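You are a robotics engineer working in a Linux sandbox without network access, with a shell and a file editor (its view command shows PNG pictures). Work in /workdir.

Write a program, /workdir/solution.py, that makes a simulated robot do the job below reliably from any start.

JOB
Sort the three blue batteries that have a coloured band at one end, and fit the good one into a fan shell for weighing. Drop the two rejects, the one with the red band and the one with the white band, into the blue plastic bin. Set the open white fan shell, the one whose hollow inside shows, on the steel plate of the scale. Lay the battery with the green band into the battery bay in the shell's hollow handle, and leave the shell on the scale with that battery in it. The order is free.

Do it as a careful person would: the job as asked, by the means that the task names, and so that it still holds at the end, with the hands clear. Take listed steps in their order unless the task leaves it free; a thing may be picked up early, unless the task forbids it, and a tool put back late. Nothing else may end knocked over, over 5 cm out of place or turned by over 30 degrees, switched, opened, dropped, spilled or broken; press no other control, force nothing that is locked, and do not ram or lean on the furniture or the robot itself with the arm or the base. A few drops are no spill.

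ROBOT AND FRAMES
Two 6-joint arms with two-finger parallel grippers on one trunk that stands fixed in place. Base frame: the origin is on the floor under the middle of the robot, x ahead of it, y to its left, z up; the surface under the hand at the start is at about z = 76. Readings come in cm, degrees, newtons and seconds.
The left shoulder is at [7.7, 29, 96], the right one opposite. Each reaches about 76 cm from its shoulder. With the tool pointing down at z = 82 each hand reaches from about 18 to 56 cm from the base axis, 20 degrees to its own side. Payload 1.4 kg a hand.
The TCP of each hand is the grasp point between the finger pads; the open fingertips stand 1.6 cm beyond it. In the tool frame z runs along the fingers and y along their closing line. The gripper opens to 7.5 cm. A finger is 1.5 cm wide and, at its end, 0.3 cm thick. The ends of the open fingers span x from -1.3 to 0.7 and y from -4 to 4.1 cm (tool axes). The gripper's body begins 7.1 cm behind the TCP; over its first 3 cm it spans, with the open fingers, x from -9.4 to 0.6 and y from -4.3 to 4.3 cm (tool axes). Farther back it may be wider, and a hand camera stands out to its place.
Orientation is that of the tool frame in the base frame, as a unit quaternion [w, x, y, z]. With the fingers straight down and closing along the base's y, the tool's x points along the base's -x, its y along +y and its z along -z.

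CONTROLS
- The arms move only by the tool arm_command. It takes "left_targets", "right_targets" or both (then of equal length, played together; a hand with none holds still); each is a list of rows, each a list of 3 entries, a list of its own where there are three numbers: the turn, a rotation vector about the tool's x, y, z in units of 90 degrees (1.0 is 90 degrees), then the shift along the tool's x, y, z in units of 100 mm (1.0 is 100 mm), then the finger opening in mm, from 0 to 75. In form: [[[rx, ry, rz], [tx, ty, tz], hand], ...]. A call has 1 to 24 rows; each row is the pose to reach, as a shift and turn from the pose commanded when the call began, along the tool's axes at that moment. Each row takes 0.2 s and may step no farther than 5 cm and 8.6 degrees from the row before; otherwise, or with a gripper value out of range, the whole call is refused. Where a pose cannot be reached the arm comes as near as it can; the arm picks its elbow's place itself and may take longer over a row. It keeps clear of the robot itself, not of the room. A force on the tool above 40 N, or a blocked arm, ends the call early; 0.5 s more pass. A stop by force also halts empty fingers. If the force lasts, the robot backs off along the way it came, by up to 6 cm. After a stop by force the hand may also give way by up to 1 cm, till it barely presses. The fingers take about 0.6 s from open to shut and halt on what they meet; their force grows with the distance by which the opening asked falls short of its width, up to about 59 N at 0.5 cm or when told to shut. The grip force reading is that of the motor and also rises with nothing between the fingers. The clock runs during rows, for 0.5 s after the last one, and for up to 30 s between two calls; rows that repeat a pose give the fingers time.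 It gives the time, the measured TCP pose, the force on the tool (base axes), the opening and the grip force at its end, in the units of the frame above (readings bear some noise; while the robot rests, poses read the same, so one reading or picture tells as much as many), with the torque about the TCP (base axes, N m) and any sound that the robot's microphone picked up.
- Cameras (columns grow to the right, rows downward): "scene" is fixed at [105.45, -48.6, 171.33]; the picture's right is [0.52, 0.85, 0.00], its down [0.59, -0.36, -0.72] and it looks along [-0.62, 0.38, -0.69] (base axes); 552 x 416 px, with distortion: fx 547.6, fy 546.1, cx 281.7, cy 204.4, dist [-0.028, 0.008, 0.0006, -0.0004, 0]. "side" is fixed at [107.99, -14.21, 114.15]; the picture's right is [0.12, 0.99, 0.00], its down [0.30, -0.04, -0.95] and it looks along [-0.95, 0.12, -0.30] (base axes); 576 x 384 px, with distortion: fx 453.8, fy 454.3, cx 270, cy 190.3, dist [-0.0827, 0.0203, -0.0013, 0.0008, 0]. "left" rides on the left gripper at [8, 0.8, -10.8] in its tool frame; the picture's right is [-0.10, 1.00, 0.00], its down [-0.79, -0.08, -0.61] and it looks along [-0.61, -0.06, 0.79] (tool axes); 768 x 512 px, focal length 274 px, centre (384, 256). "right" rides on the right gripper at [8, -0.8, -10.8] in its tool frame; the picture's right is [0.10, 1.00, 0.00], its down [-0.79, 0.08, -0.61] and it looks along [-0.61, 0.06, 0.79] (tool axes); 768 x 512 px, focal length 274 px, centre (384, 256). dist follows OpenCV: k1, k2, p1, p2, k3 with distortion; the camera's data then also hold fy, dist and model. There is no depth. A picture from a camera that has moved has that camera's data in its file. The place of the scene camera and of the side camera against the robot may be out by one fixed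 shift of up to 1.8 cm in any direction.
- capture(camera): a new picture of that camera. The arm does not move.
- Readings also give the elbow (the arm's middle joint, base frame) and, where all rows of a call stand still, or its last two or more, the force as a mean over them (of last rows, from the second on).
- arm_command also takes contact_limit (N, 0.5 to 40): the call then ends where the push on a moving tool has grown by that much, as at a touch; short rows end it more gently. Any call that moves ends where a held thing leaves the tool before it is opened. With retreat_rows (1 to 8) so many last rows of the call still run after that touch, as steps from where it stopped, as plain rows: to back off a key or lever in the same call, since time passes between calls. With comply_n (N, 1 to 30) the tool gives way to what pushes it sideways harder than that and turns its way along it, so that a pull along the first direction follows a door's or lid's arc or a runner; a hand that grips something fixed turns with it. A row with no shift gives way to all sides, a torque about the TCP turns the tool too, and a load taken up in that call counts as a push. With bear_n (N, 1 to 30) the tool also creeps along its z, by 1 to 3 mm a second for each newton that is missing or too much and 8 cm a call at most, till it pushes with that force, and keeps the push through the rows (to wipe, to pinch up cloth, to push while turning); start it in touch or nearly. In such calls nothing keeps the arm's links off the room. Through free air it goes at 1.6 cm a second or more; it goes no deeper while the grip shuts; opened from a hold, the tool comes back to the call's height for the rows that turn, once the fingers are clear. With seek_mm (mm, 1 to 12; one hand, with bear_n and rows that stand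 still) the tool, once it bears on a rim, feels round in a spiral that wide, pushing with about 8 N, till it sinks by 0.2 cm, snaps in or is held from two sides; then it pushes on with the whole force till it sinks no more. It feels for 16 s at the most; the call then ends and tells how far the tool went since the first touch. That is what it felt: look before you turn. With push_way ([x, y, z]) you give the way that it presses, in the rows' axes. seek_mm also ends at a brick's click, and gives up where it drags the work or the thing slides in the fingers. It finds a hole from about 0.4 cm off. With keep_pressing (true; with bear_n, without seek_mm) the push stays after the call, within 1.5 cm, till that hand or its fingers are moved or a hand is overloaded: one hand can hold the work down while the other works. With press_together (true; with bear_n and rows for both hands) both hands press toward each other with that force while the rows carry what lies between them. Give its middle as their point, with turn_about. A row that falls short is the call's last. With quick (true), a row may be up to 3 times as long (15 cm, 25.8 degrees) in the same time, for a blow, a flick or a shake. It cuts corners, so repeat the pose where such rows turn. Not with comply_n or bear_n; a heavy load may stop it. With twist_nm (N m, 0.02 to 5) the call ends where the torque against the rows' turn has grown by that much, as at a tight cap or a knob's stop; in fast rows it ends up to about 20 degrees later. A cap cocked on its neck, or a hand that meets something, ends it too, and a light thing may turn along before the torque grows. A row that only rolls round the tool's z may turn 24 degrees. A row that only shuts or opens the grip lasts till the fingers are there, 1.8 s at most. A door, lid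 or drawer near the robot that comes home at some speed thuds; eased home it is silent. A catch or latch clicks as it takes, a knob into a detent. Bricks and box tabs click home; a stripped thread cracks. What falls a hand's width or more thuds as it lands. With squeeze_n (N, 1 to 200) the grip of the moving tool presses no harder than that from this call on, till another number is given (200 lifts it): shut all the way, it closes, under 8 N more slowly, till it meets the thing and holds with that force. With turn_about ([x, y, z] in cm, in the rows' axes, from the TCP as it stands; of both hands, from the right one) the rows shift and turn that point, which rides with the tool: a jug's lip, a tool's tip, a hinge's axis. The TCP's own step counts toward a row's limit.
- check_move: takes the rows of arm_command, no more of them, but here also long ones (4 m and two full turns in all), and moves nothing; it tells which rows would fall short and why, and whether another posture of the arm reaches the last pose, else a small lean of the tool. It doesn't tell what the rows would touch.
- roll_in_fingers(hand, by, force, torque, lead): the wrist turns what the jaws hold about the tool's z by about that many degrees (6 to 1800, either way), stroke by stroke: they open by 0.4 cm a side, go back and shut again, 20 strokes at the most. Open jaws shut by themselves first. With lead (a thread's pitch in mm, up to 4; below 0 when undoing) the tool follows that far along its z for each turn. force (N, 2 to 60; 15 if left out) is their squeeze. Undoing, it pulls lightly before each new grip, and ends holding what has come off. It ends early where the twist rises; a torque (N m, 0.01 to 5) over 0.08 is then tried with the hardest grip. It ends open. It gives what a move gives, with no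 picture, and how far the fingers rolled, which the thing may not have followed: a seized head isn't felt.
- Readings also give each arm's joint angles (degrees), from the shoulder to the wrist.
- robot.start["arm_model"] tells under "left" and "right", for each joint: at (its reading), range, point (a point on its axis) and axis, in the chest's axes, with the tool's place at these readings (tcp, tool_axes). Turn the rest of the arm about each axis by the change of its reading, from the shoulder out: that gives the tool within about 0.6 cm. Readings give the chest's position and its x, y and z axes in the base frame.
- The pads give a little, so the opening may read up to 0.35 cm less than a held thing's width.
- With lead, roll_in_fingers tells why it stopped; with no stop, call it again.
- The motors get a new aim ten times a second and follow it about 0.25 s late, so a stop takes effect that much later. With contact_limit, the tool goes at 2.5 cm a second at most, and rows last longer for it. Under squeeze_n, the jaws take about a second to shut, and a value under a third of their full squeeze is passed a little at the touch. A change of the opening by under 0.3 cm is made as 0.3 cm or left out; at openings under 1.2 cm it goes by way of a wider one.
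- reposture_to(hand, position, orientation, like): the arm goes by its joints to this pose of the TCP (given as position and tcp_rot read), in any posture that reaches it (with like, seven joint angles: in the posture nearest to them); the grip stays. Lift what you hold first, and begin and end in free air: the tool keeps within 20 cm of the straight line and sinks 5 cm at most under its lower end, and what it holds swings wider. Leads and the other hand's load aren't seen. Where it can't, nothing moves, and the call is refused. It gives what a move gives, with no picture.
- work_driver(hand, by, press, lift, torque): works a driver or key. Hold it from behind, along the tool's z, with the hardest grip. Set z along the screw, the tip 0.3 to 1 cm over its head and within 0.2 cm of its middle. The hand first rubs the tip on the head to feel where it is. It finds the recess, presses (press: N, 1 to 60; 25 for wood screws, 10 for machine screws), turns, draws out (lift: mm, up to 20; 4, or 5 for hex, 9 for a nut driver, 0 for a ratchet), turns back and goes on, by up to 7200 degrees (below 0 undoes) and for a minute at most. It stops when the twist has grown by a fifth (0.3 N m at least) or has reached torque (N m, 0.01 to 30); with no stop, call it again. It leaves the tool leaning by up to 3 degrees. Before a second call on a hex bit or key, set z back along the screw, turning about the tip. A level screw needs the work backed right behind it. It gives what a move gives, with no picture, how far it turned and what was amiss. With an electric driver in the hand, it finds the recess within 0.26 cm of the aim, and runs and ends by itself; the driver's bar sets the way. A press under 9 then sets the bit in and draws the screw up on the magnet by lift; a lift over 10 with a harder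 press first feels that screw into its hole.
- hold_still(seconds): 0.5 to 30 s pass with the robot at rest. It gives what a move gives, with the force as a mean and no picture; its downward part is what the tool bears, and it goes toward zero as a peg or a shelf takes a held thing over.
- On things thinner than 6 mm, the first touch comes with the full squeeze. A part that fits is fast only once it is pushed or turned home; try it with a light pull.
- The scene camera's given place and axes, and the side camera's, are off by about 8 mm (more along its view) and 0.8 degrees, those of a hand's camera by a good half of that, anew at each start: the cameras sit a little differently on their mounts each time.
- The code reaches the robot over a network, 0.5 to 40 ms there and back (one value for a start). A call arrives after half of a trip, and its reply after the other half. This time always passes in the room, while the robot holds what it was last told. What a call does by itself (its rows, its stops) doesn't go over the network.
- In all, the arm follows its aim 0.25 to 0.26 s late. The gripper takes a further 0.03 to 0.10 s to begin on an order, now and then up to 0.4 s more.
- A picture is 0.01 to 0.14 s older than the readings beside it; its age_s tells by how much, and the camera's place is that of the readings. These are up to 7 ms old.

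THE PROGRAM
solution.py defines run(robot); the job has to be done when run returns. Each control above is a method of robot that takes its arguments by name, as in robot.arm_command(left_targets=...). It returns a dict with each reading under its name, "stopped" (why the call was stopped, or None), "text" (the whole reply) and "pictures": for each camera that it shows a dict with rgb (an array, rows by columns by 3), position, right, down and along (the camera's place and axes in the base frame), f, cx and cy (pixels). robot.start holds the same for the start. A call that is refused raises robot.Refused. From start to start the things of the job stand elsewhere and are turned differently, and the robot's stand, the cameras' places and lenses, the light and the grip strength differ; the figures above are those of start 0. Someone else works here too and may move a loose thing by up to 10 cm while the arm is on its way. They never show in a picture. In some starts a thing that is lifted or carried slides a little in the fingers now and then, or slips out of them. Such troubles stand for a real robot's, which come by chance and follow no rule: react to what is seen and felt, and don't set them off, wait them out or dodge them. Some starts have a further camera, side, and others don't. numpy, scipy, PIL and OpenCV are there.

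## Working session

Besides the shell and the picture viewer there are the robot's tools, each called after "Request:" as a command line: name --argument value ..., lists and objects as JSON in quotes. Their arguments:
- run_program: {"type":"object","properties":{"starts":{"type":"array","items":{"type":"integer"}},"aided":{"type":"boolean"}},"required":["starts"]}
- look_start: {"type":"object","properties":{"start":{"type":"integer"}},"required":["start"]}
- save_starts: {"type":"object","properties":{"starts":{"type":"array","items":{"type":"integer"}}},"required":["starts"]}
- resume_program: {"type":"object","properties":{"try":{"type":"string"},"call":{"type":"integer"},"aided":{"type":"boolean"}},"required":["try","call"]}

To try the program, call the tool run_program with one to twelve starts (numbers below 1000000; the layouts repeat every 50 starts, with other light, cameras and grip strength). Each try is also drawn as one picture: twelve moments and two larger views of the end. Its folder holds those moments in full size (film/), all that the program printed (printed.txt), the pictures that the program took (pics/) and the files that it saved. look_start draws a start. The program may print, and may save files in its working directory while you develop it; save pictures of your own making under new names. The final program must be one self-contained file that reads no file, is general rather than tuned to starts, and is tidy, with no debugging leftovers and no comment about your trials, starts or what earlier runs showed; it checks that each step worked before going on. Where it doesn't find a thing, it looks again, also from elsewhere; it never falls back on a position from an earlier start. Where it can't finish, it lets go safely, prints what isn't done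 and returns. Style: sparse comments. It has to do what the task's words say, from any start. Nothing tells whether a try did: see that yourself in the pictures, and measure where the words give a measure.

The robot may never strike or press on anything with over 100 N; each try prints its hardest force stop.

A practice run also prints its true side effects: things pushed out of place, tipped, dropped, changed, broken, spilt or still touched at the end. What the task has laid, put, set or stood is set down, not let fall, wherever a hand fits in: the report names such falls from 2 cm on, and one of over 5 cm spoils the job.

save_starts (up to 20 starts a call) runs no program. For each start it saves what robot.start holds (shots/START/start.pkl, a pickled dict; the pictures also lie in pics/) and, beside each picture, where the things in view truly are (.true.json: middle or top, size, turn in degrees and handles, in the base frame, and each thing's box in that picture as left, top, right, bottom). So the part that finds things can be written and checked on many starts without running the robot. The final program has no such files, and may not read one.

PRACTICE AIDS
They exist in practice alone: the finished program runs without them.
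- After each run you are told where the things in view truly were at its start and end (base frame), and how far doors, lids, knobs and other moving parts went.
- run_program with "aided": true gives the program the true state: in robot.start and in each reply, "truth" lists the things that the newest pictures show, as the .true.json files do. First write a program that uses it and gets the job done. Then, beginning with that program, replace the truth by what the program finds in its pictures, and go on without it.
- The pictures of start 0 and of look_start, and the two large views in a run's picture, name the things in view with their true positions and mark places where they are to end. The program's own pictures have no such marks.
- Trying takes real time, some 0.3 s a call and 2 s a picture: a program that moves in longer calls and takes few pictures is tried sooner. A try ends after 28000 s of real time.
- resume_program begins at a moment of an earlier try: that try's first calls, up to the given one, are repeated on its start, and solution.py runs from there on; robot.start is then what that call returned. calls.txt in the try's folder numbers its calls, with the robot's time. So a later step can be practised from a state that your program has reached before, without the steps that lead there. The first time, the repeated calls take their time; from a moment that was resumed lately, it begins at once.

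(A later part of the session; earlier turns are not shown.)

```bash
cd /workdir; ls; ls dev; ls runs | tail -20; wc -l dev/p*.py; cat dev/build.sh
```

```text
dev
pics
runs
shots
solution.py
start0
__pycache__
a.png
b.png
ba.py
base.py
bintune.py
build.sh
calls.py
camerr.py
cams.pkl
col.py
data.py
ed.py
evalsee.py
fing.py
fing2.py
fing3.py
mont.py
ov.py
p1_see.py
p1_v3.bak
p2_arm.py
p2_arm_v2.bak
p2_v3.bak
p3_job.py
p3_job_v1.bak
p3_job_v2.bak
p3_v3.bak
pic.py
plan0.py
post.py
probe.py
rim.py
rows.pkl
sheet.py
steps.py
sum.py
summ.py
t_blue.py
t_blue2.py
t_edge.py
t_find.py
t_leads.py
t_prop.py
t_shell.py
t_survey.py
tilts.py
tr.py
trace.py
wrist.py
x_shake.py
x_shell.py
x_slip.py
x_slip2.py
zoom.py
023_start118
023_start124
023_start127
023_start134
023_start138
023_start83
024_start103
024_start110
024_start118
024_start135
024_start138
024_start83
025_start102
025_start104
025_start106
025_start108
025_start111
025_start113
025_start114
025_start120
  475 dev/p1_see.py
  190 dev/p2_arm.py
  618 dev/p3_job.py
    7 dev/pic.py
   21 dev/plan0.py
    9 dev/post.py
   19 dev/probe.py
 1339 total
#!/bin/bash
# build.sh [dev [extra.py]]: concatenates the parts; "dev" appends the tracer (and an experiment)
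cd /workdir
{ cat dev/p1_see.py; grep -v BUILD-SKIP dev/p2_arm.py; grep -v BUILD-SKIP dev/p3_job.py; [ "$1" = dev ] && cat dev/trace.py; [ -n "$2" ] && cat $2; } > solution.py
python3 -c "import ast;ast.parse(open('/workdir/solution.py').read())" && wc -l solution.py
```

```bash
cd /workdir; cat dev/p3_job.py
```

```text
from p2_arm import *  # BUILD-SKIP


HOVER = 9.0
HOPELESS = 30.0
SHELF = (pose((3, 0, 89)), np.array([13.0, 40.0, 3.0]))
SEAT = flat(*BAY, 180)
LEAD = np.outer(np.arange(HALF_LENGTH, 16, 0.5), (1, 0, 0))

# Half sizes about each thing's origin; the shell, the scale and the bin have theirs on the underside.
EXTENTS = {"battery": (HALF_LENGTH, RADIUS, RADIUS), "shell": (9.75, 3.3, 2.6), "scale": (11.0, 8.5, 1.8),
           "bin": (8.0, 6.2, 6.6), "leads": (10.0, 8.0, 13.0), "post": (2.5, 2.5, 100.0)}

# A way to grip: the opening before and after, the squeeze, the gaps of a sound hold, how far the fingertips reach
# below the spot, and how far the tool may tilt about the thing's length.
Grip = namedtuple("Grip", "opening squeeze gaps depth tilt")
ROUND_BATTERY = Grip(3.5, 25, (1.45, 2.05), 0.7, 24)
ROUND_SHELL = Grip(WIDE, 20, (4.0, 6.0), 0.8, 12)
BY_WALL = Grip(2.6, 20, (-1.0, 1.0), 0.5, 33)

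LABELS = {"shell": "fan shell", **{colour: f"{colour}-banded battery" for colour in COLOURS}}
REJECTS = ("red", "white")
STEPS = {"red": "in the bin", "white": "in the bin", "shell": "on the scale", "green": "in the battery bay"}


class OutOfReach(Setback):
    """No arm can both take a thing and put it where it belongs."""


class Goals:
    """Poses in which a thing may be put, each with a cost, and the things on which it then rests."""

    def __init__(self, options, on=()):
        self.frames, self.costs = map(np.array, zip(*options))
        self.on = on

    def at(self, place):
        return Goals(zip(place @ self.frames, self.costs), self.on)


def label(name):
    return LABELS.get(name, name)


def box_distance(points, frame, half):
    excess = np.abs(apply(inverse(frame), points))[..., :len(half)] - half
    return np.linalg.norm(np.maximum(excess, 0), axis=-1) + np.minimum(excess.max(axis=-1), 0)


def grasp_spots(name, leads):
    if name == "shell":
        return [(ROUND_SHELL, pose((1.0, 0.55, 1.3)), 0), (ROUND_SHELL, pose((3.5, 0.55, 1.3)), 0.7),
                (ROUND_SHELL, pose((-2.0, 0.62, 1.3)), 3),
                (BY_WALL, flat(-2.3, -1.55, 1.9, -5), 5), (BY_WALL, flat(0, 2.95, 1.9, 5), 5)]
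    offsets = (-0.5, 0.0, 0.5, 1.2, 2.0) if name == "green" else (-2.0, -1.2, 0.0, 0.5, 1.2, 2.0)
    return [(ROUND_BATTERY, pose((x, 0, 0)),
             (x - 0.4) ** 2 / 2 + 6 * np.exp(-(np.subtract(leads, x) / 1.5) ** 2).max(initial=0)) for x in offsets]


def grasps(name, leads):
    """Each way to hold a thing: the grip, its pose in the tool frame, the tool poses that lead there, their costs."""
    floor, leeway = (0.3, 0.8) if name == "shell" else (0.1 - RADIUS, 0.15)
    for (grip, spot, cost), flip, lean in product(grasp_spots(name, leads), (0, 180), range(-20, 31, 5)):
        tips, sides = fingertips(grip.opening), np.arange(-grip.tilt, grip.tilt + 1, 3)
        upright = pose(axes=turn(z=flip) @ turn(y=-lean) @ DOWN)
        upright = backed(upright, (-apply(upright, tips)[:, 2].min() - grip.depth) / -upright[2, 2])
        takes = np.array([spot @ pose(axes=turn(x=side)) @ upright for side in sides])
        shortfalls = np.maximum(floor - carried(takes, tips)[..., 2].min(axis=1), 0)
        takes = np.array([backed(take, shortfall / -take[2, 2]) for take, shortfall in zip(takes, shortfalls)])
        cost += 2 * (name in REJECTS and flip == 180)  # In the bin a lead on the camera's side could catch on it.
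        costs = cost + (lean / 18) ** 2 + (2.4 * sides / grip.tilt) ** 2 / (1 if name in COLOURS else 3)
        yield grip, inverse(spot @ upright), takes, costs + (shortfalls / leeway) ** 2


def bin_goals():
    """Poses for a reject in the bin, best where the rim does not bend its lead up into the gripper."""
    options = []
    for x, y, yaw, pitch, roll in product((-2, 0, 2), (0, -2, 2), range(0, 360, 15), (-15, 0, 15, 28), (0, -20, 20)):
        frame = flat(0, 0, 0, yaw) @ pose((x, y, 1.9 + abs(pitch) / 25), turn(y=-pitch) @ turn(x=roll))
        lead = apply(frame, LEAD)
        at_rim = lead[(box_distance(lead, pose(), BIN_SIZE[:2] / 2) > 0).argmax()]
        options.append((frame, max(BIN_SIZE[2] + 1 - at_rim[2], 0) * 0.7 + abs(y) / 10))
    return Goals(options)


def strain(arm, tools):
    """The cost of working at these tool poses and hovering behind them, as far as the joints go."""
    least = np.minimum(reserve(arm.hand, tools), reserve(arm.hand, backed(tools, HOVER)))
    return np.where(least > 1, 6 * np.exp(-np.maximum(least, 0) / 5), np.inf)


def tilted(tools):
    return (np.degrees(np.arccos(np.clip(-tools[:, 2, 2], -1, 1))) / 25) ** 2


class Job:
    def __init__(self, robot):
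        self.robot = robot
        self.arms = [Arm(robot, "left"), Arm(robot, "right")]
        self.things = {}
        self.done, self.lost = set(), set()
        self.postponed = {}
        self.begun, self.failed = [], []
        self.near_edge = None

    # Finding things

    def over(self, name, frame, margin=0.0):
        return name in self.things and box_distance(frame[:3, 3], self.things[name], EXTENTS[name][:2]) < margin

    def guesses(self, view, name):
        if name == "scale":
            return find_box(view, "grey", SCALE_SIZE, SCALE_SIZE[2], np.arange(-40, 41, 5))
        if name == "bin":
            return [guess @ flat(0, 0, 0, yaw) for guess in find_box(view, "bin", BIN_SIZE, 4, np.arange(0, 180, 10))
                    for yaw in (0, 45, 90, 135)]
        at = lambda z: find_shell(view, z) if name == "shell" else view.batteries(z, name)
        found = [guess for guess in at(TABLE) if not self.over("scale", guess, -1.5) and not self.over("bin", guess)]
        found += [guess for guess in at(TABLE + SCALE_SIZE[2]) if self.over("scale", guess, 1.5)]
        if name == "shell" and name in self.lost:
            found += [leaning for guess in at(TABLE + 1) for leaning in propped(guess)]
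        # Lying in the white shell, any battery may seem to have a white band.
        return [guess for guess in found if not (name == "white" and "shell" in self.done and self.over("shell", guess, 4))]

    def fit(self, view, name, guesses, tilt=(0, 0), shown=0.5, support=0.58):
        """The best sighting of a thing near any of these poses, or None."""
        kind = kind_of(name)
        sightings = [Sighting(view, kind, guess, tilt) for guess in guesses]
        sightings = [s for s in sightings if s.shown >= shown and s.support >= support and s.pose[2, 2] > 0.7
                     and (kind != "battery" or shows_band(view, s.as_seen, name))]
        return max(sightings, key=lambda s: s.merit, default=None)

    def find(self, view, name, **limits):
        return self.fit(view, name, self.guesses(view, name), **limits)

    def survey(self, views, names):
        """Note where most of the views agree that these things are; returns the names that none shows."""
        missing = []
        for name in names:
            seen = [s for s in (self.find(view, name, shown=0.6) for view in views) if s]
            groups = [[b for b in seen if apart(a.pose, b.pose) < 6] for a in seen]
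            if not groups:
                missing.append(name)
                continue
            group = max(groups, key=lambda group: sum(s.support for s in group))
            best = max(group, key=lambda s: s.support * s.shown)
            x, y = np.mean([s.pose[:2, 3] for s in group], axis=0)
            self.things[name] = pose((x, y, best.guess[2, 3]), best.pose[:3, :3])
            if name == "scale" and self.near_edge is None:
                self.near_edge = x - SCALE_SIZE[0] / 2  # The table surely reaches as far as the scale on it.
        return missing

    def fixed_views(self, pictures=None):
        cameras = [name for name in ("scene", "side") if name in self.robot.start["pictures"]]
        return [View((pictures or self.robot.capture(camera=name)["pictures"])[name]) for name in cameras]

    def overview(self):
        for arm in self.arms:
            self.park(arm)
        return self.fixed_views() + [arm.look() for arm in self.arms]

    def search(self, *names):
        """Look for those things that aren't known: with the arms out of the way, then from several places."""
        missing = [name for name in names if name not in self.things]
        self.lost.update(missing)
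        missing = missing and self.survey(self.overview(), missing)
        for arm, (x, y, yaw) in product(self.arms, [(36, 24, 0), (42, 6, -40), (30, 6, -10), (28, 16, -110)]):
            if missing:
                side = 1 if arm.hand == "left" else -1
                self.make_way(arm)
                self.travel(arm, pose((x, side * y, TABLE + 18), turn(z=side * yaw) @ DOWN), WIDE)
                view = arm.look()
                missing = self.survey([view], missing)
                self.done.update(name for name in missing if self.binned(view, name))
                missing = [name for name in missing if name not in self.things]
        if missing:
            raise Setback("could not find the " + " or the ".join(map(label, missing)))

    def sight(self, arm, name, view=None, **limits):
        """Fit a thing where it was last seen or else anywhere in the hand camera's picture."""
        view = view or arm.look()
        seen = self.fit(view, name, [self.things[name]], arm.tilt, **limits)
        if not seen or seen.support < 0.75:
            guesses = [self.things[name], *self.guesses(view, name)]
            guesses += propped(self.things[name]) if name == "shell" and name in self.lost else []
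            seen = max(filter(None, (seen, self.fit(view, name, guesses, **limits))), key=lambda s: s.merit, default=None)
        if not seen or seen.support < 0.65:
            nearby = [self.things[name] @ flat(x, y, 0, yaw) for x, y, yaw in product((-2, 0, 2), (-2.4, -1.2, 0, 1.2, 2.4), (-12, 0, 12))]
            seen = self.fit(view, name, nearby, arm.tilt, **{**limits, "support": 0.65}) or seen
        if not seen:
            del self.things[name]
            raise Setback(f"the {label(name)} is not where it was")
        self.things[name], arm.tilt = seen.pose, seen.tilt
        return seen

    def note_neighbours(self, view, name):
        for other in list(self.things):
            if other not in (name, "post", *self.done) and apart(self.things[other], view.tool) < 25:
                seen = self.find(view, other, shown=0.65, support=0.7)
                if seen and apart(seen.pose, view.tool) < 22:
                    self.things[other] = seen.pose

    def binned(self, view, name):
        """Whether the picture shows this reject in the bin; if so its place is noted."""
        found = find_batteries(view, TABLE + 0.6, in_bin=True).get(name) if name in REJECTS else None
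        if found is None or not self.over("bin", found):
            return False
        self.things[name] = found
        return True

    def off_centre(self):
        return apart(self.things["scale"] @ pose((PAN_MIDDLE, 0, 0)), self.things["shell"])

    def lead_under_scale(self, battery):
        gaps = box_distance(apply(battery, LEAD), self.things["scale"], EXTENTS["scale"][:2])
        return gaps.min() < 4 and not self.over("scale", battery)

    # Keeping clear

    def clearance(self, cloud, ignore=()):
        """How far each set of points keeps from everything known."""
        least = 3 * box_distance(cloud, *SHELF)
        for name, frame in self.things.items():
            if name in ignore:
                continue
            half = np.array(EXTENTS[kind_of(name)])
            distance = box_distance(cloud, frame, half)
            if name == "bin":
                inside = -box_distance(cloud, frame, half[:2] - 1)
                dips_in = np.take_along_axis(inside, cloud[..., 2].argmin(axis=1)[:, None], axis=1) > -0.5
                distance = np.where(dips_in, np.maximum(inside, cloud[..., 2] - TABLE - half[2]), distance)
            # The post is known only roughly, so it counts from farther away.
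            least = np.minimum(least, (distance - 1) / 3 if name == "post" else distance)
        return least.min(axis=1)

    def cheapest(self, arm, points, tools, costs, ignore, limit=HOPELESS):
        """The cost and the index of the best tool pose, once nearby things and earlier failures count too."""
        costs = costs + sum(2 * np.exp(-np.linalg.norm(tools - tool, axis=(1, 2)) / 2)
                            for hand, tool in self.failed if hand == arm.hand)
        best = np.inf, 0
        for batch in np.array_split(np.argsort(costs), len(costs) // 30 + 1):
            if costs[batch[0]] >= min(best[0], limit):
                break
            room = np.minimum(*(self.clearance(arm.cloud(backed(tools[batch], back), points), ignore) for back in (0, 5)))
            best = min(best, *zip(costs[batch] + 8 * np.exp(-room / 0.6), batch))
        return best

    def travel(self, arm, target, opening=None):
        """Swing to the target, as low and as directly as the things on the way allow."""
        def room(tools):
            cloud = arm.cloud(tools, hand_points(arm.gap if arm.load else WIDE, arm.load, arm.hold))
            least = self.clearance(cloud, (arm.load,))
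            if "bin" in self.things and self.done.intersection(REJECTS):
                least = np.minimum(least, box_distance(cloud, self.things["bin"], EXTENTS["leads"]).min(axis=1) / 3)
            return least

        ends = np.array([arm.command, target])
        room_at_ends, best = room(ends), None
        # A battery goes high enough for its lead to hang clear.
        heights = (11, 14, 18, 22) if arm.load in COLOURS and apart(*ends) > 6 else (0, 5, 7, 9.5, 12, 16, 22)
        for inward, height in product((0, 6, -5, 12), heights):
            stops = [tool_in(arm.hand, posture + (0, -inward, max(TABLE + height - end[2, 3], 0), 0, 0, 0))
                     for end, posture in zip(ends, postures(arm.hand, ends))]
            stops = [arm.command, *stops, target]
            path = np.array([frame for a, b in zip(stops, stops[1:]) for frame in route(arm.hand, a, b)])
            from_ends = np.linalg.norm(path[:, None, :2, 3] - ends[:, :2, 3], axis=2)
            needed = np.minimum((room_at_ends - 0.2 + 0.15 * from_ends).min(axis=1), 1.2)
            merit = min((room(path) - needed).min(), 0) + min(reserve(arm.hand, path).min() + 1, 0) / 3
            if best is None or merit > best[0] + 0.1:
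                best = merit, path
            if merit >= 0:
                break
        if np.linalg.norm(turn_between(arm.command, target)) > 40:
            arm.tilt = np.zeros(2)
        arm.opening = opening or arm.opening
        arm.follow(list(best[1]))

    def park(self, arm):
        side = 1 if arm.hand == "left" else -1
        rest = pose((29, 40 * side, TABLE + 24), turn(z=20 * side) @ DOWN)
        if arm.miss(rest) > 4:
            self.travel(arm, rest)

    def make_way(self, arm):
        self.park(self.arms[1 - self.arms.index(arm)])

    # Picking and placing

    def best_goal(self, arm, name, grip, hold, goals, limit=HOPELESS):
< truncated lines 290-327 >
...      """Bring the better arm over a thing; returns it with the sighting, the grasp and the hold."""
        arm, seen, leads = None, None, []
        for loyalty in (1.5, 1.5, 4, 6, 8, 8):
            best, grip, take, hold = self.choose_grasp(name, goals, leads, arm, loyalty)
            above = backed(self.things[name] @ take, HOVER)
            if best is arm and apart(above, arm.tool) < 4 and np.linalg.norm(turn_between(above, arm.tool)) < 25:
                arm.grip = grip
                return arm, seen, take, hold
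            arm = best
            self.make_way(arm)
            self.travel(arm, above, WIDE)
            view = arm.look()
            seen = self.sight(arm, name, view)
            self.note_neighbours(view, name)
            leads = leads_across(view, seen.as_seen) if name in COLOURS else []
            if len(leads) and not self.waits(name):
                self.postponed[name] = self.done - {"shell"}
                raise Setback(f"a lead lies across the {label(name)}")
        raise Setback(f"no steady approach to the {label(name)}")

    def pick(self, name, goals):
        """Take a thing, looking again at each stage of the way down; returns the arm that holds it."""
        arm, seen, take, hold = self.hover(name, goals)
        self.begun = [(arm.hand, seen.pose @ take)]
        arm.opening = arm.grip.opening
        for distance in (3.0, 0.2, 0, 0, 0):
            before = seen.pose
            arm.move(backed(arm.aim(seen.pose @ take), distance), tries=1 if distance > 1 else 2)
            seen = self.sight(arm, name, shown=0.4, support=0.5)
            if apart(before, seen.pose) > 2 or abs(wrap(yaw_of(before) - yaw_of(seen.pose))) > 15:
                raise Setback(f"the {label(name)} has moved")
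            error = apply(inverse(seen.pose @ take), arm.tool[:3, 3])
            if (np.abs(error - (0, 0, 0.1)) < (0.5, 0.3, 0.2)).all():
                break
        if np.linalg.norm(error) > 0.9:
            raise Setback(f"the fingers did not get round the {label(name)}")
        arm.open_to(0, squeeze_n=arm.grip.squeeze)
        self.check_gap(arm, name)
        arm.load, arm.hold = name, pose(-error * (1, 0, 1)) @ hold
        arm.move(raised(arm.tool, 3.5), tries=2, tolerance=0.5)
        self.check_hold(arm, arm.look())
        if name in COLOURS and apply(inverse(arm.hold), fingertips(arm.gap))[:, 2].min() > -0.25:
            raise Setback(f"the {label(name)} hangs at the very tips of the fingers")
        self.begun = []
        self.lost.discard(name)
        return arm

    def check_gap(self, arm, name):
        low, high = arm.grip.gaps
        if not low < arm.gap < high:
            raise Setback(f"the {label(name)} is not properly between the fingers")

    def check_hold(self, arm, view, measure=True):
        """Measure how the load sits in the fingers, and blank it out of the view."""
        self.check_gap(arm, arm.load)
        kind = kind_of(arm.load)
        held = view.tool @ arm.hold
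        if measure:
            spread = (0.8, 0.15, 0.4, 0.01, 6, 2) if kind == "battery" else (0.8, 0.3, 0.5, 6, 6, 5)
            frame, shown, support = fit_free(view, kind, [held], spread)
            if support < 0.7:
                slides = [held @ pose((x, 0, z), turn(y=pitch))
                          for x, z, pitch in product((-1.2, 0, 1.2), (-0.4, 0.2), (-12, 0, 12))]
                frame, shown, support = fit_free(view, kind, [frame] + slides, spread)
            if support < 0.45 or shown < 0.25:
                raise Setback(f"the {label(arm.load)} does not show in the fingers")
            held, arm.hold = frame, inverse(view.tool) @ frame
        view.hide_body(apply(held, BODIES[kind]))

    def let_go(self, arm, opening, lift=HOVER):
        laid = arm.tool @ arm.hold
        self.things[arm.load] = flat(*laid[:3, 3], yaw_of(laid))
        arm.load = None
        arm.open_to(opening)
        arm.move(backed(arm.tool, lift))
        arm.open_to(WIDE)

    def bring(self, arm, place, goals, height):
        """Carry the load to this height over one of the goals, given in the frame of a place, and sight that place."""
        for _ in range(3):
            before = self.things[place]
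            goal = inverse(before) @ self.choose_goal(arm, goals.at(before))
            self.begun = [(arm.hand, before @ goal @ inverse(arm.hold))]
            self.travel(arm, raised(before @ goal, height) @ inverse(arm.hold))
            view = arm.look()
            self.check_hold(arm, view, measure=place != "bin")
            try:
                seen = self.sight(arm, place, view, shown=0.3, support=0.5)
            except Setback:
                if self.survey(self.fixed_views(), [place]):
                    raise
                continue
            swung = abs(wrap(yaw_of(before) - yaw_of(seen.pose)))
            if place == "bin" and swung > 90:
                swung, goal = 180 - swung, flat(0, 0, 0, 180) @ goal
            if apart(before, seen.pose) < 4 and swung < 25:
                return seen, goal
        raise Setback(f"could not get over the {label(place)}")

    def free_spots(self, name, *preferred):
        """Places on the free middle of the table, which both arms reach."""
        z = TABLE if name == "shell" else TABLE + RADIUS
        middle = list(product(self.near_edge + np.arange(4, 20, 3), range(-12, 13, 3), range(0, 360, 30)))
        spots = np.array([flat(x, y, z, yaw) for x, y, yaw in (*preferred, *middle)])
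        costs = np.r_[[-2] * len(preferred), [(abs(x - 36) + abs(y)) / 10 for x, y, _ in middle]]
        bodies = carried(spots, BODIES[kind_of(name)])
        room = self.clearance(bodies, (name,))
        costs += np.where((room > 0) & (bodies[..., 0].min(axis=1) > self.near_edge), np.maximum(4 - room, 0), np.inf)
        best = np.argsort(costs)[:200]
        return Goals(zip(spots[best], costs[best]))

    def put_aside(self, arm, *preferred):
        target = self.choose_goal(arm, self.free_spots(arm.load, *preferred)) @ inverse(arm.hold)
        self.travel(arm, raised(target, 3))
        arm.set_down(arm.aim(target))
        self.let_go(arm, arm.grip.opening)

    def fetch(self, name, place, goals):
        """Take a thing so that it can go to one of the goals, handing it across the table if need be."""
        try:
            return self.pick(name, goals.at(self.things[place]))
        except OutOfReach:
            self.put_aside(self.pick(name, self.free_spots(name)))
            return self.pick(name, goals.at(self.things[place]))

    def draw_out(self, arm):
        """If the lead of the held battery may run under the scale, pull it out along the table."""
        held = arm.tool @ arm.hold
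        if not self.lead_under_scale(held):
            return
        from_scale = lambda point: box_distance(point, self.things["scale"], EXTENTS["scale"][:2])
        ends = [(flat(*held[:3, 3], yaw_of(held) + swing) @ pose((-length, 0, 0)), (swing / 45) ** 2)
                for swing, length in product(range(-90, 91, 15), range(4, 25, 2))]
        goal = self.choose_goal(arm, Goals((end, cost + max(24 - from_scale(end[:3, 3]), 0) / 2) for end, cost in ends))
        watch = lambda: Sighting(View(self.robot.capture(camera="scene")["pictures"]["scene"]), "scale", self.things["scale"])
        before, last = watch(), arm.command
        for frame in route(arm.hand, arm.command, goal @ inverse(arm.hold)):
            arm.follow([frame], stride=1.5)
            now = watch()
            shift = np.linalg.norm(apply(now.pose, SCALE_CORNERS) - apply(before.pose, SCALE_CORNERS), axis=1).max()
            if shift > 1 and min(before.support, now.support) > 0.5:
                print("the lead is caught under the scale")
                arm.follow([last])
                return
            last = frame

    def recover(self):
        """Empty the hands and lift them clear."""
        reply = self.robot.hold_still(seconds=1)
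        for arm in self.arms:
            arm.read(reply)
            if arm.load and arm.gap < arm.grip.gaps[0] / 2:
                del self.things[arm.load]
                arm.load = None
            if arm.load:
                held = arm.tool @ arm.hold
                if self.over("bin", held, 2):
                    arm.move(backed(arm.tool, max(TABLE + 14 - arm.tool[2, 3], 0)))
                self.put_aside(arm, (*held[:2, 3], yaw_of(held)))
            if arm.opening < arm.gap + 0.5 < WIDE:
                arm.open_to(min(arm.gap + 1, WIDE))
            if arm.tool[2, 3] < TABLE + HOVER:
                arm.move(backed(arm.tool, TABLE + HOVER + 2 - arm.tool[2, 3]))
            if arm.opening < WIDE:
                arm.open_to(WIDE)

    # The steps

    def discard(self, colour):
        self.search("scale", "bin", colour)
        if colour in self.done:
            return
        goals = bin_goals()
        arm = self.fetch(colour, "bin", goals)
        seen, goal = self.bring(arm, "bin", goals, 8.5)
        target = flat(*seen.pose[:2, 3], TABLE, yaw_of(seen.pose)) @ goal @ inverse(arm.hold)
        arm.move(raised(target, 7.5))
        arm.lower_until_borne(target, 1.2)
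        if arm.tool[2, 3] > target[2, 3] + 2:
            raise Setback(f"the {label(colour)} does not go down into the bin")
        self.let_go(arm, 3.2, 12)
        del self.things[colour]
        upright = pose((*arm.tool[:2, 3], TABLE + 19), turn(z=yaw_of(arm.tool) + 180) @ DOWN)
        if reserve(arm.hand, upright[None])[0] > -10:
            arm.follow([upright])
        if not self.binned(arm.look(), colour) and not self.survey(self.overview(), [colour]):
            raise Setback(f"the {label(colour)} did not stay in the bin")

    def weigh(self, shell):
        self.search("scale", shell)
        # A lead that stays caught under the scale still reaches if the tail points its way.
        tethered = "green" in self.things and self.lead_under_scale(self.things["green"])
        goals = Goals([(flat(PAN_MIDDLE, 0, SCALE_SIZE[2], head + yaw), abs(yaw - 7) / 30 + 3 * (tethered and head > 0))
                       for head, yaw in product((90, -90), range(-20, 31, 10))], on=("scale",))
        arm = self.fetch(shell, "scale", goals)
        seen, goal = self.bring(arm, "scale", goals, 2.0)
        arm.set_down(arm.aim(seen.pose @ goal @ inverse(arm.hold)))
        self.let_go(arm, arm.grip.opening)
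        self.sight(arm, shell, shown=0.4, support=0.45)
        if self.off_centre() > 3.5:
            raise Setback("the fan shell is off the middle of the plate")

    def lay_in(self, colour):
        self.search("scale", "shell", colour)
        if self.off_centre() > 6:
            self.done.discard("shell")
            raise Setback("the fan shell has left the middle of the plate")
        goals = Goals([(SEAT, 0)], on=("scale", "shell"))
        arm = self.fetch(colour, "shell", goals)
        self.draw_out(arm)
        seen, _ = self.bring(arm, "shell", goals, 3.2)
        for height in (1.2, 0.2, 0, 0, 0, None):
            # The battery may roll about its axis, so the pads are set level across the bay.
            across = arm.hold[:3, :3].T @ (0, 1, 0)
            arm.hold = arm.hold @ pose(axes=turn(x=np.degrees(np.arctan(across[2] / across[1]))))
            inside = SEAT @ inverse(arm.hold)
            inside = raised(inside, max(RAIL_TOP + 0.15 - apply(inside, fingertips(arm.gap))[:, 2].min(), 0.35))
            error = apply(inverse(seen.pose), arm.tool[:3, 3]) - inside[:3, 3]
            if height is None or (np.abs(error) < (0.3, 0.17, 0.15)).all():
                break
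            arm.move(arm.aim(seen.pose @ raised(inside, height)), tries=2, tolerance=0.08)
            view = arm.look()
            self.check_hold(arm, view)
            seen = self.sight(arm, "shell", view, shown=0.25, support=0.45)
        if (np.abs(error) > (0.8, 0.5, 0.8)).any():
            raise Setback(f"the {label(colour)} does not go down into the bay")
        self.let_go(arm, 2.4, 6)
        self.check_seat(arm, colour)

    def check_seat(self, arm, colour):
        view = arm.look()
        shell = self.sight(arm, "shell", view, shown=0.4, support=0.45)
        seat = shell.as_seen @ SEAT
        guesses = [seat @ pose((x, 0, z), turn(y=pitch)) for x, z, pitch in product((0, -1, 1), (0, 1), (0, -12))]
        frame, shown, support = fit_free(view, "battery", guesses, (1, 0.5, 0.5, 0.01, 6, 8))
        offset = inverse(seat) @ frame
        self.things[colour] = flat(*(shell.pose @ SEAT @ offset)[:3, 3], yaw_of(frame))
        if support < 0.5 or (np.abs(offset[:3, 3]) > (1.3, 0.6, 0.7)).any() or offset[0, 0] < np.cos(np.radians(14)):
            raise Setback(f"the {label(colour)} does not lie in the bay")

    def inspect(self):
        """With the hands clear, reopen any step whose thing has left its place."""
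        views = self.overview()
        for colour in self.done.intersection(REJECTS):
            if not any(self.binned(view, colour) for view in views) and not self.survey(views, [colour]):
                self.done.discard(colour)
        if "shell" in self.done and not self.survey(views, ["scale", "shell"]) and self.off_centre() > 6:
            self.done.discard("shell")
        if "green" in self.done and not self.survey(views, ["green"]) and not self.over("shell", self.things["green"]):
            self.done.discard("green")

    def attempt(self, action, *arguments):
        try:
            action(*arguments)
            return True
        except (Setback, self.robot.Refused) as setback:
            print("setback:", setback)
            self.failed += self.begun
            return False
        finally:
            self.begun = []

    def work(self):
        pictures = self.robot.start["pictures"]
        views = self.fixed_views(pictures) + [arm.look(pictures[arm.hand]) for arm in self.arms]
        self.things["post"] = find_post(views)
        self.survey(views, ["scale", "bin", *STEPS])
        actions = {"red": self.discard, "white": self.discard, "shell": self.weigh, "green": self.lay_in}
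        tries = dict.fromkeys(STEPS, 0)
        while True:
            ready = [name for name in STEPS
                     if name not in self.done and tries[name] < 7 and (name != "green" or "shell" in self.done)]
            if not ready:
                finished = set(self.done)
                self.attempt(self.inspect)
                if self.done == finished:
                    return
                continue
            name = min(ready, key=lambda name: (self.waits(name), tries[name] // 3))
            tries[name] += 1
            if self.attempt(actions[name], name):
                self.done.add(name)
            elif not any(self.attempt(self.recover) for _ in range(3)):
                return


def run(robot):
    job = Job(robot)
    job.work()
    for name, place in STEPS.items():
        if name not in job.done:
            print(f"not done: the {label(name)} is not {place}")
```

```bash
cd /workdir; sed -n 286,332p dev/p3_job.py; echo ------; cat dev/p2_arm.py
```

```text
    # Picking and placing

    def best_goal(self, arm, name, grip, hold, goals, limit=HOPELESS):
        tools = goals.frames @ inverse(hold)
        points = hand_points(np.mean(grip.gaps), name, hold)
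        return self.cheapest(arm, points, tools, goals.costs + strain(arm, tools) + tilted(tools), (name, *goals.on), limit)

    def choose_goal(self, arm, goals):
        cost, best = self.best_goal(arm, arm.load, arm.grip, arm.hold, goals)
        if cost > HOPELESS:
            raise Setback(f"the {label(arm.load)} cannot be put there with this grip")
        return goals.frames[best]

    def choose_grasp(self, name, goals, leads, current, loyalty):
        """The arm, the grip, the tool's pose and the hold with which a thing is best taken for one of the goals."""
        leaning = leans(self.things[name])
        ignore = (name, *(below for below in ("scale", "shell") if self.over(below, self.things[name]) and not leaning))
        options = []
        for (grip, hold, takes, costs), arm in product(grasps(name, leads), self.arms):
            if leaning and grip is not BY_WALL:
                continue
            tools, points = self.things[name] @ takes, hand_points(grip.opening)
            turned = np.linalg.norm(tools[:, :3, :3] - arm.tool[:3, :3], axis=(1, 2)) > 0.6
            change = loyalty * (turned | (apart(tools[0], arm.tool) > 8)) + (loyalty - 1.5) * (arm is not current)
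            cost, best = self.cheapest(arm, points, tools, costs + strain(arm, arm.aim(tools)) + change, ignore)
            options.append((cost, arm, grip, takes[best], hold))
        least, choice = HOPELESS, None
        for cost, arm, grip, take, hold in sorted(options, key=lambda option: option[0]):
            cost += self.best_goal(arm, name, grip, hold, goals, least - cost)[0] if cost < least else 0
            if cost < least:
                least, choice = cost, (arm, grip, take, hold)
        if not choice:
            raise OutOfReach(f"the {label(name)} is out of reach")
        return choice

    def waits(self, name):
        """Whether a battery was put off and no other has been taken away since."""
        return self.postponed.get(name) == self.done - {"shell"}

    def hover(self, name, goals):
        """Bring the better arm over a thing; returns it with the sighting, the grasp and the hold."""
        arm, seen, leads = None, None, []
        for loyalty in (1.5, 1.5, 4, 6, 8, 8):
            best, grip, take, hold = self.choose_grasp(name, goals, leads, arm, loyalty)
            above = backed(self.things[name] @ take, HOVER)
            if best is arm and apart(above, arm.tool) < 4 and np.linalg.norm(turn_between(above, arm.tool)) < 25:
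------
from p1_see import *  # BUILD-SKIP


# Arm: where its first axis meets the shoulder's height, its links, and the wrist's centre in the tool frame.
SHOULDER = {"left": (6.0, 30.0, 96.0), "right": (6.0, -30.0, 96.0)}
SHOULDER_OFFSET, UPPER_ARM, FOREARM, WRIST_LINK, ELBOW_OFFSET = 2.0, 26.4, 25.23, 7.4, 13.77
WRIST = np.array([-4.33, 0.0, -16.66])
STRETCH = 50.0  # With a straighter elbow the hand is slow to settle.
DOWN = np.diag([-1.0, 1.0, -1.0])
WIDE = 7.5


class Setback(Exception):
    """A step did not go as planned."""


def postures(hand, tools):
    """Bearing, reach and height of the wrist from the shoulder, then its pitch, sway and roll."""
    x, y, z = (tools[:, :3, :3] @ WRIST + tools[:, :3, 3] - SHOULDER[hand]).T
    bearing = np.degrees(np.arctan2(y, x))
    wrist = Rotation.from_euler("z", -bearing[:, None], degrees=True) * Rotation.from_matrix(tools[:, :3, :3] @ DOWN)
    return np.column_stack([bearing, np.hypot(x, y), z, wrist.as_euler("YXZ", degrees=True)])


def tool_in(hand, posture):
    heading = turn(z=posture[0])
    axes = heading @ Rotation.from_euler("YXZ", posture[3:], degrees=True).as_matrix() @ DOWN
    return pose(SHOULDER[hand] + heading @ (posture[1], 0, posture[2]) - axes @ WRIST, axes)


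def reserve(hand, tools):
    """About how many degrees each tool pose keeps from the arm's limits."""
    _, reach, height, pitch, sway, roll = postures(hand, tools).T
    out = reach - SHOULDER_OFFSET + WRIST_LINK * np.sin(np.radians(pitch))
    up = height + WRIST_LINK * np.cos(np.radians(pitch))
    span = np.hypot(out, up)
    bend = np.arccos(np.clip((span ** 2 - UPPER_ARM ** 2 - FOREARM ** 2) / (2 * UPPER_ARM * FOREARM), -1, 1))
    lift = np.degrees(np.arctan2(out, up) - np.arctan2(FOREARM * np.sin(bend), UPPER_ARM + FOREARM * np.cos(bend)))
    flex = 180 + pitch - lift - np.degrees(bend) - ELBOW_OFFSET
    return np.min([8 * (STRETCH - span), 118 - abs(roll), 88 - abs(flex), 88 - abs(sway),
                   160 - np.degrees(bend), lift + 88], axis=0)


def within_reach(hand, tool):
    """The tool pose, leaned outward or rolled back as little as it takes for the arm to reach it."""
    if reserve(hand, tool[None])[0] > 1:
        return tool
    heading = turn(z=postures(hand, tool[None])[0, 0])
    changes = sorted(product(range(25), range(-9, 10, 3)), key=lambda change: change[0] + abs(change[1]))
    options = np.array([pose(tool[:3, 3], heading @ turn(y=-lean) @ heading.T @ tool[:3, :3] @ turn(z=roll))
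                        for lean, roll in changes])
    reachable = reserve(hand, options) > 1
    if not reachable.any():
        raise Setback(f"the {hand} arm cannot reach that pose")
    return options[reachable.argmax()]


def block(xs, ys, zs, spacing):
    """Points that fill a box."""
    spans = [np.linspace(low, high, int((high - low) / spacing) + 2) for low, high in (xs, ys, zs)]
    return np.array(list(product(*spans)))


BODIES = {"battery": block((-HALF_LENGTH, HALF_LENGTH), (-RADIUS, RADIUS), (-RADIUS, RADIUS), 1.9),
          "shell": block((-9.75, 9.75), (-3.3, 3.3), (0, 2.6), 2.7)}


def kind_of(name):
    return "battery" if name in COLOURS else name


def fingertips(gap):
    return np.vstack([on_finger(block((-0.45, 0.6), (0, 0.25), (FINGERTIP, FINGERTIP), 2), gap, side) for side in (-1, 1)])


def hand_points(gap, load=None, hold=None):
    """Points over the fingers, the gripper's body, the camera, the wrist and any load, in the tool frame."""
    sections = [block((np.interp(z, (-7.1, 1.6), (-8.4, -0.45)), 0.6), (0, np.interp(z, FINGER[:5, 2], FINGER[:5, 1])), (z, z), 1.5)
                for z in np.linspace(FINGERTIP, -6, 7)]
    finger = np.unique(np.vstack([*sections, block((-9.6, -7), (0, 2.6), (-5.4, -5.4), 1.5)]), axis=0)
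    return np.vstack([on_finger(finger, gap, -1), on_finger(finger, gap, 1),
                      block((-9.4, 0.6), (-6.5, 6.5), (-10.1, -7.1), 3.1),
                      block((5.8, 10.2), (-2.8, 2.8), (-13, -8.6), 3),
                      block((-8, -0.7), (-3.6, 3.6), (-21, -13), 4.1),
                      apply(hold, BODIES[kind_of(load)]) if load else np.empty((0, 3))])


def wrist_motors(hand, tools):
    """Points over the motors that share the wrist's bearing and pitch, but not its sway and roll."""
    motors = np.vstack([block((4, 10.3), (-3, 3), (-3, 5), 3.2), block((-4, 4), (-4, 4), (4, 11), 8)])
    axes = Rotation.from_euler("ZY", postures(hand, tools)[:, [0, 3]], degrees=True).as_matrix()
    return motors @ axes.transpose(0, 2, 1) + carried(tools, WRIST[None])


def route(hand, start, end):
    """Poses from start to end as the joints would swing them, but at an evenly changing height."""
    a, b = postures(hand, np.array([start, end]))
    sweep = np.hypot(np.radians(b[0] - a[0]) * max(a[1], b[1]), np.linalg.norm(b[1:3] - a[1:3]))
    count = int(max(sweep / 3, (np.linalg.norm(b[3:] - a[3:]) + abs(b[0] - a[0]) / 2) / 7)) + 1
    poses = [tool_in(hand, posture) for posture in np.linspace(a, b, count + 1)]
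    for frame, height in zip(poses, np.linspace(start[2, 3], end[2, 3], count + 1)):
        frame[2, 3] = height
    return poses[1:]


class Arm:
    """One arm with its camera, and what it holds."""

    def __init__(self, robot, hand):
        self.robot, self.hand = robot, hand
        self.read(robot.start)
        self.command, self.opening = self.tool, WIDE
        self.camera_shifts, self.tilt = [], np.zeros(2)
        self.load = self.hold = self.grip = None

    def read(self, reply):
        w, x, y, z = reply[self.hand + "_tcp_rot"]
        self.tool = pose(reply[self.hand + "_position"], Rotation.from_quat([x, y, z, w]).as_matrix())
        self.gap, self.force = reply[self.hand + "_finger_gap"], reply[self.hand + "_force"]

    def look(self, picture=None):
        view = View(picture or self.robot.capture(camera=self.hand)["pictures"][self.hand], self.tool, self.gap)
        shift = camera_shift(view) if self.gap > WIDE - 0.3 else None
        if shift is not None:
            self.camera_shifts.append(shift)
        view.mount(np.median(self.camera_shifts or [np.zeros(3)], axis=0))
        return view

    def aim(self, tools):
        """The readings at which the tool truly has these poses, going by the tilt last seen."""
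        tools = np.array(tools)
        tools[..., :3, :3] = turn(*self.tilt) @ tools[..., :3, :3]
        return tools

    def cloud(self, tools, points):
        """These points of the hand, and those of the wrist's motors, at each of the tool poses."""
        return np.concatenate([carried(tools, points), wrist_motors(self.hand, tools)], axis=1)

    def follow(self, poses, stride=4.5, **options):
        poses, path = [within_reach(self.hand, frame) for frame in poses], []
        for a, b in zip([self.command] + poses, poses):
            shift, rotation = b[:3, 3] - a[:3, 3], turn_between(a, b)
            count = int(max(np.linalg.norm(shift) / stride, np.linalg.norm(rotation) / 8.4)) + 1
            path += [pose(a[:3, 3] + k * shift, a[:3, :3] @ turn(*k * rotation)) for k in np.arange(1, count + 1) / count]
        path.append(path[-1])
        for first in range(0, len(path), 24):
            part = path[first:first + 24]
            rows = [[list(turn_between(self.command, frame) / 90), list(apply(inverse(self.command), frame[:3, 3]) / 10),
                     10.0 * self.opening] for frame in part]
            reply = self.robot.arm_command(**{self.hand + "_targets": rows}, **options)
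            self.read(reply)
            self.command = part[-1]
            if reply["stopped"]:
                self.command = self.tool
                raise Setback(f"the {self.hand} arm stopped: {reply['stopped']}")
            if "out of reach" in reply["text"] and self.miss(self.command) > 1:
                self.command = self.tool
        if self.miss(path[-1]) > 4:
            self.command = self.tool
            raise Setback(f"the {self.hand} arm fell short")

    def miss(self, target):
        return np.linalg.norm(target[:3, 3] - self.tool[:3, 3])

    def move(self, target, tries=1, tolerance=0.12):
        """Bring the readings to the target in a straight line, allowing for how far the arm trails its command."""
        for _ in range(tries):
            trail = self.command[:3, 3] - self.tool[:3, 3]
            axes = target[:3, :3] @ self.tool[:3, :3].T @ self.command[:3, :3]
            self.follow([pose(target[:3, 3] + np.clip(trail, (-1, -1, -1.2), (1, 1, 2)), axes)], stride=2)
            if self.miss(target) < tolerance:
                return

    def open_to(self, opening, **options):
        self.opening = opening
        self.follow([self.command] * 2, **options)

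    def set_down(self, target):
        self.move(raised(target, 1), tries=3, tolerance=0.2)
        self.lower_until_borne(raised(target, -1), 0.4)

    def lower_until_borne(self, target, step):
        """Come down to the target's height, or until something bears the tool."""
        while self.tool[2, 3] > target[2, 3] + 0.15:
            before = self.tool[2, 3]
            asked = np.clip(before - target[2, 3], 0.4, step)
            self.follow([raised(self.command, -asked)])
            pressing = self.force[2] > 3.5 or self.command[2, 3] < self.tool[2, 3] - 1.6
            if pressing and before - self.tool[2, 3] < asked / 2:
                return
```

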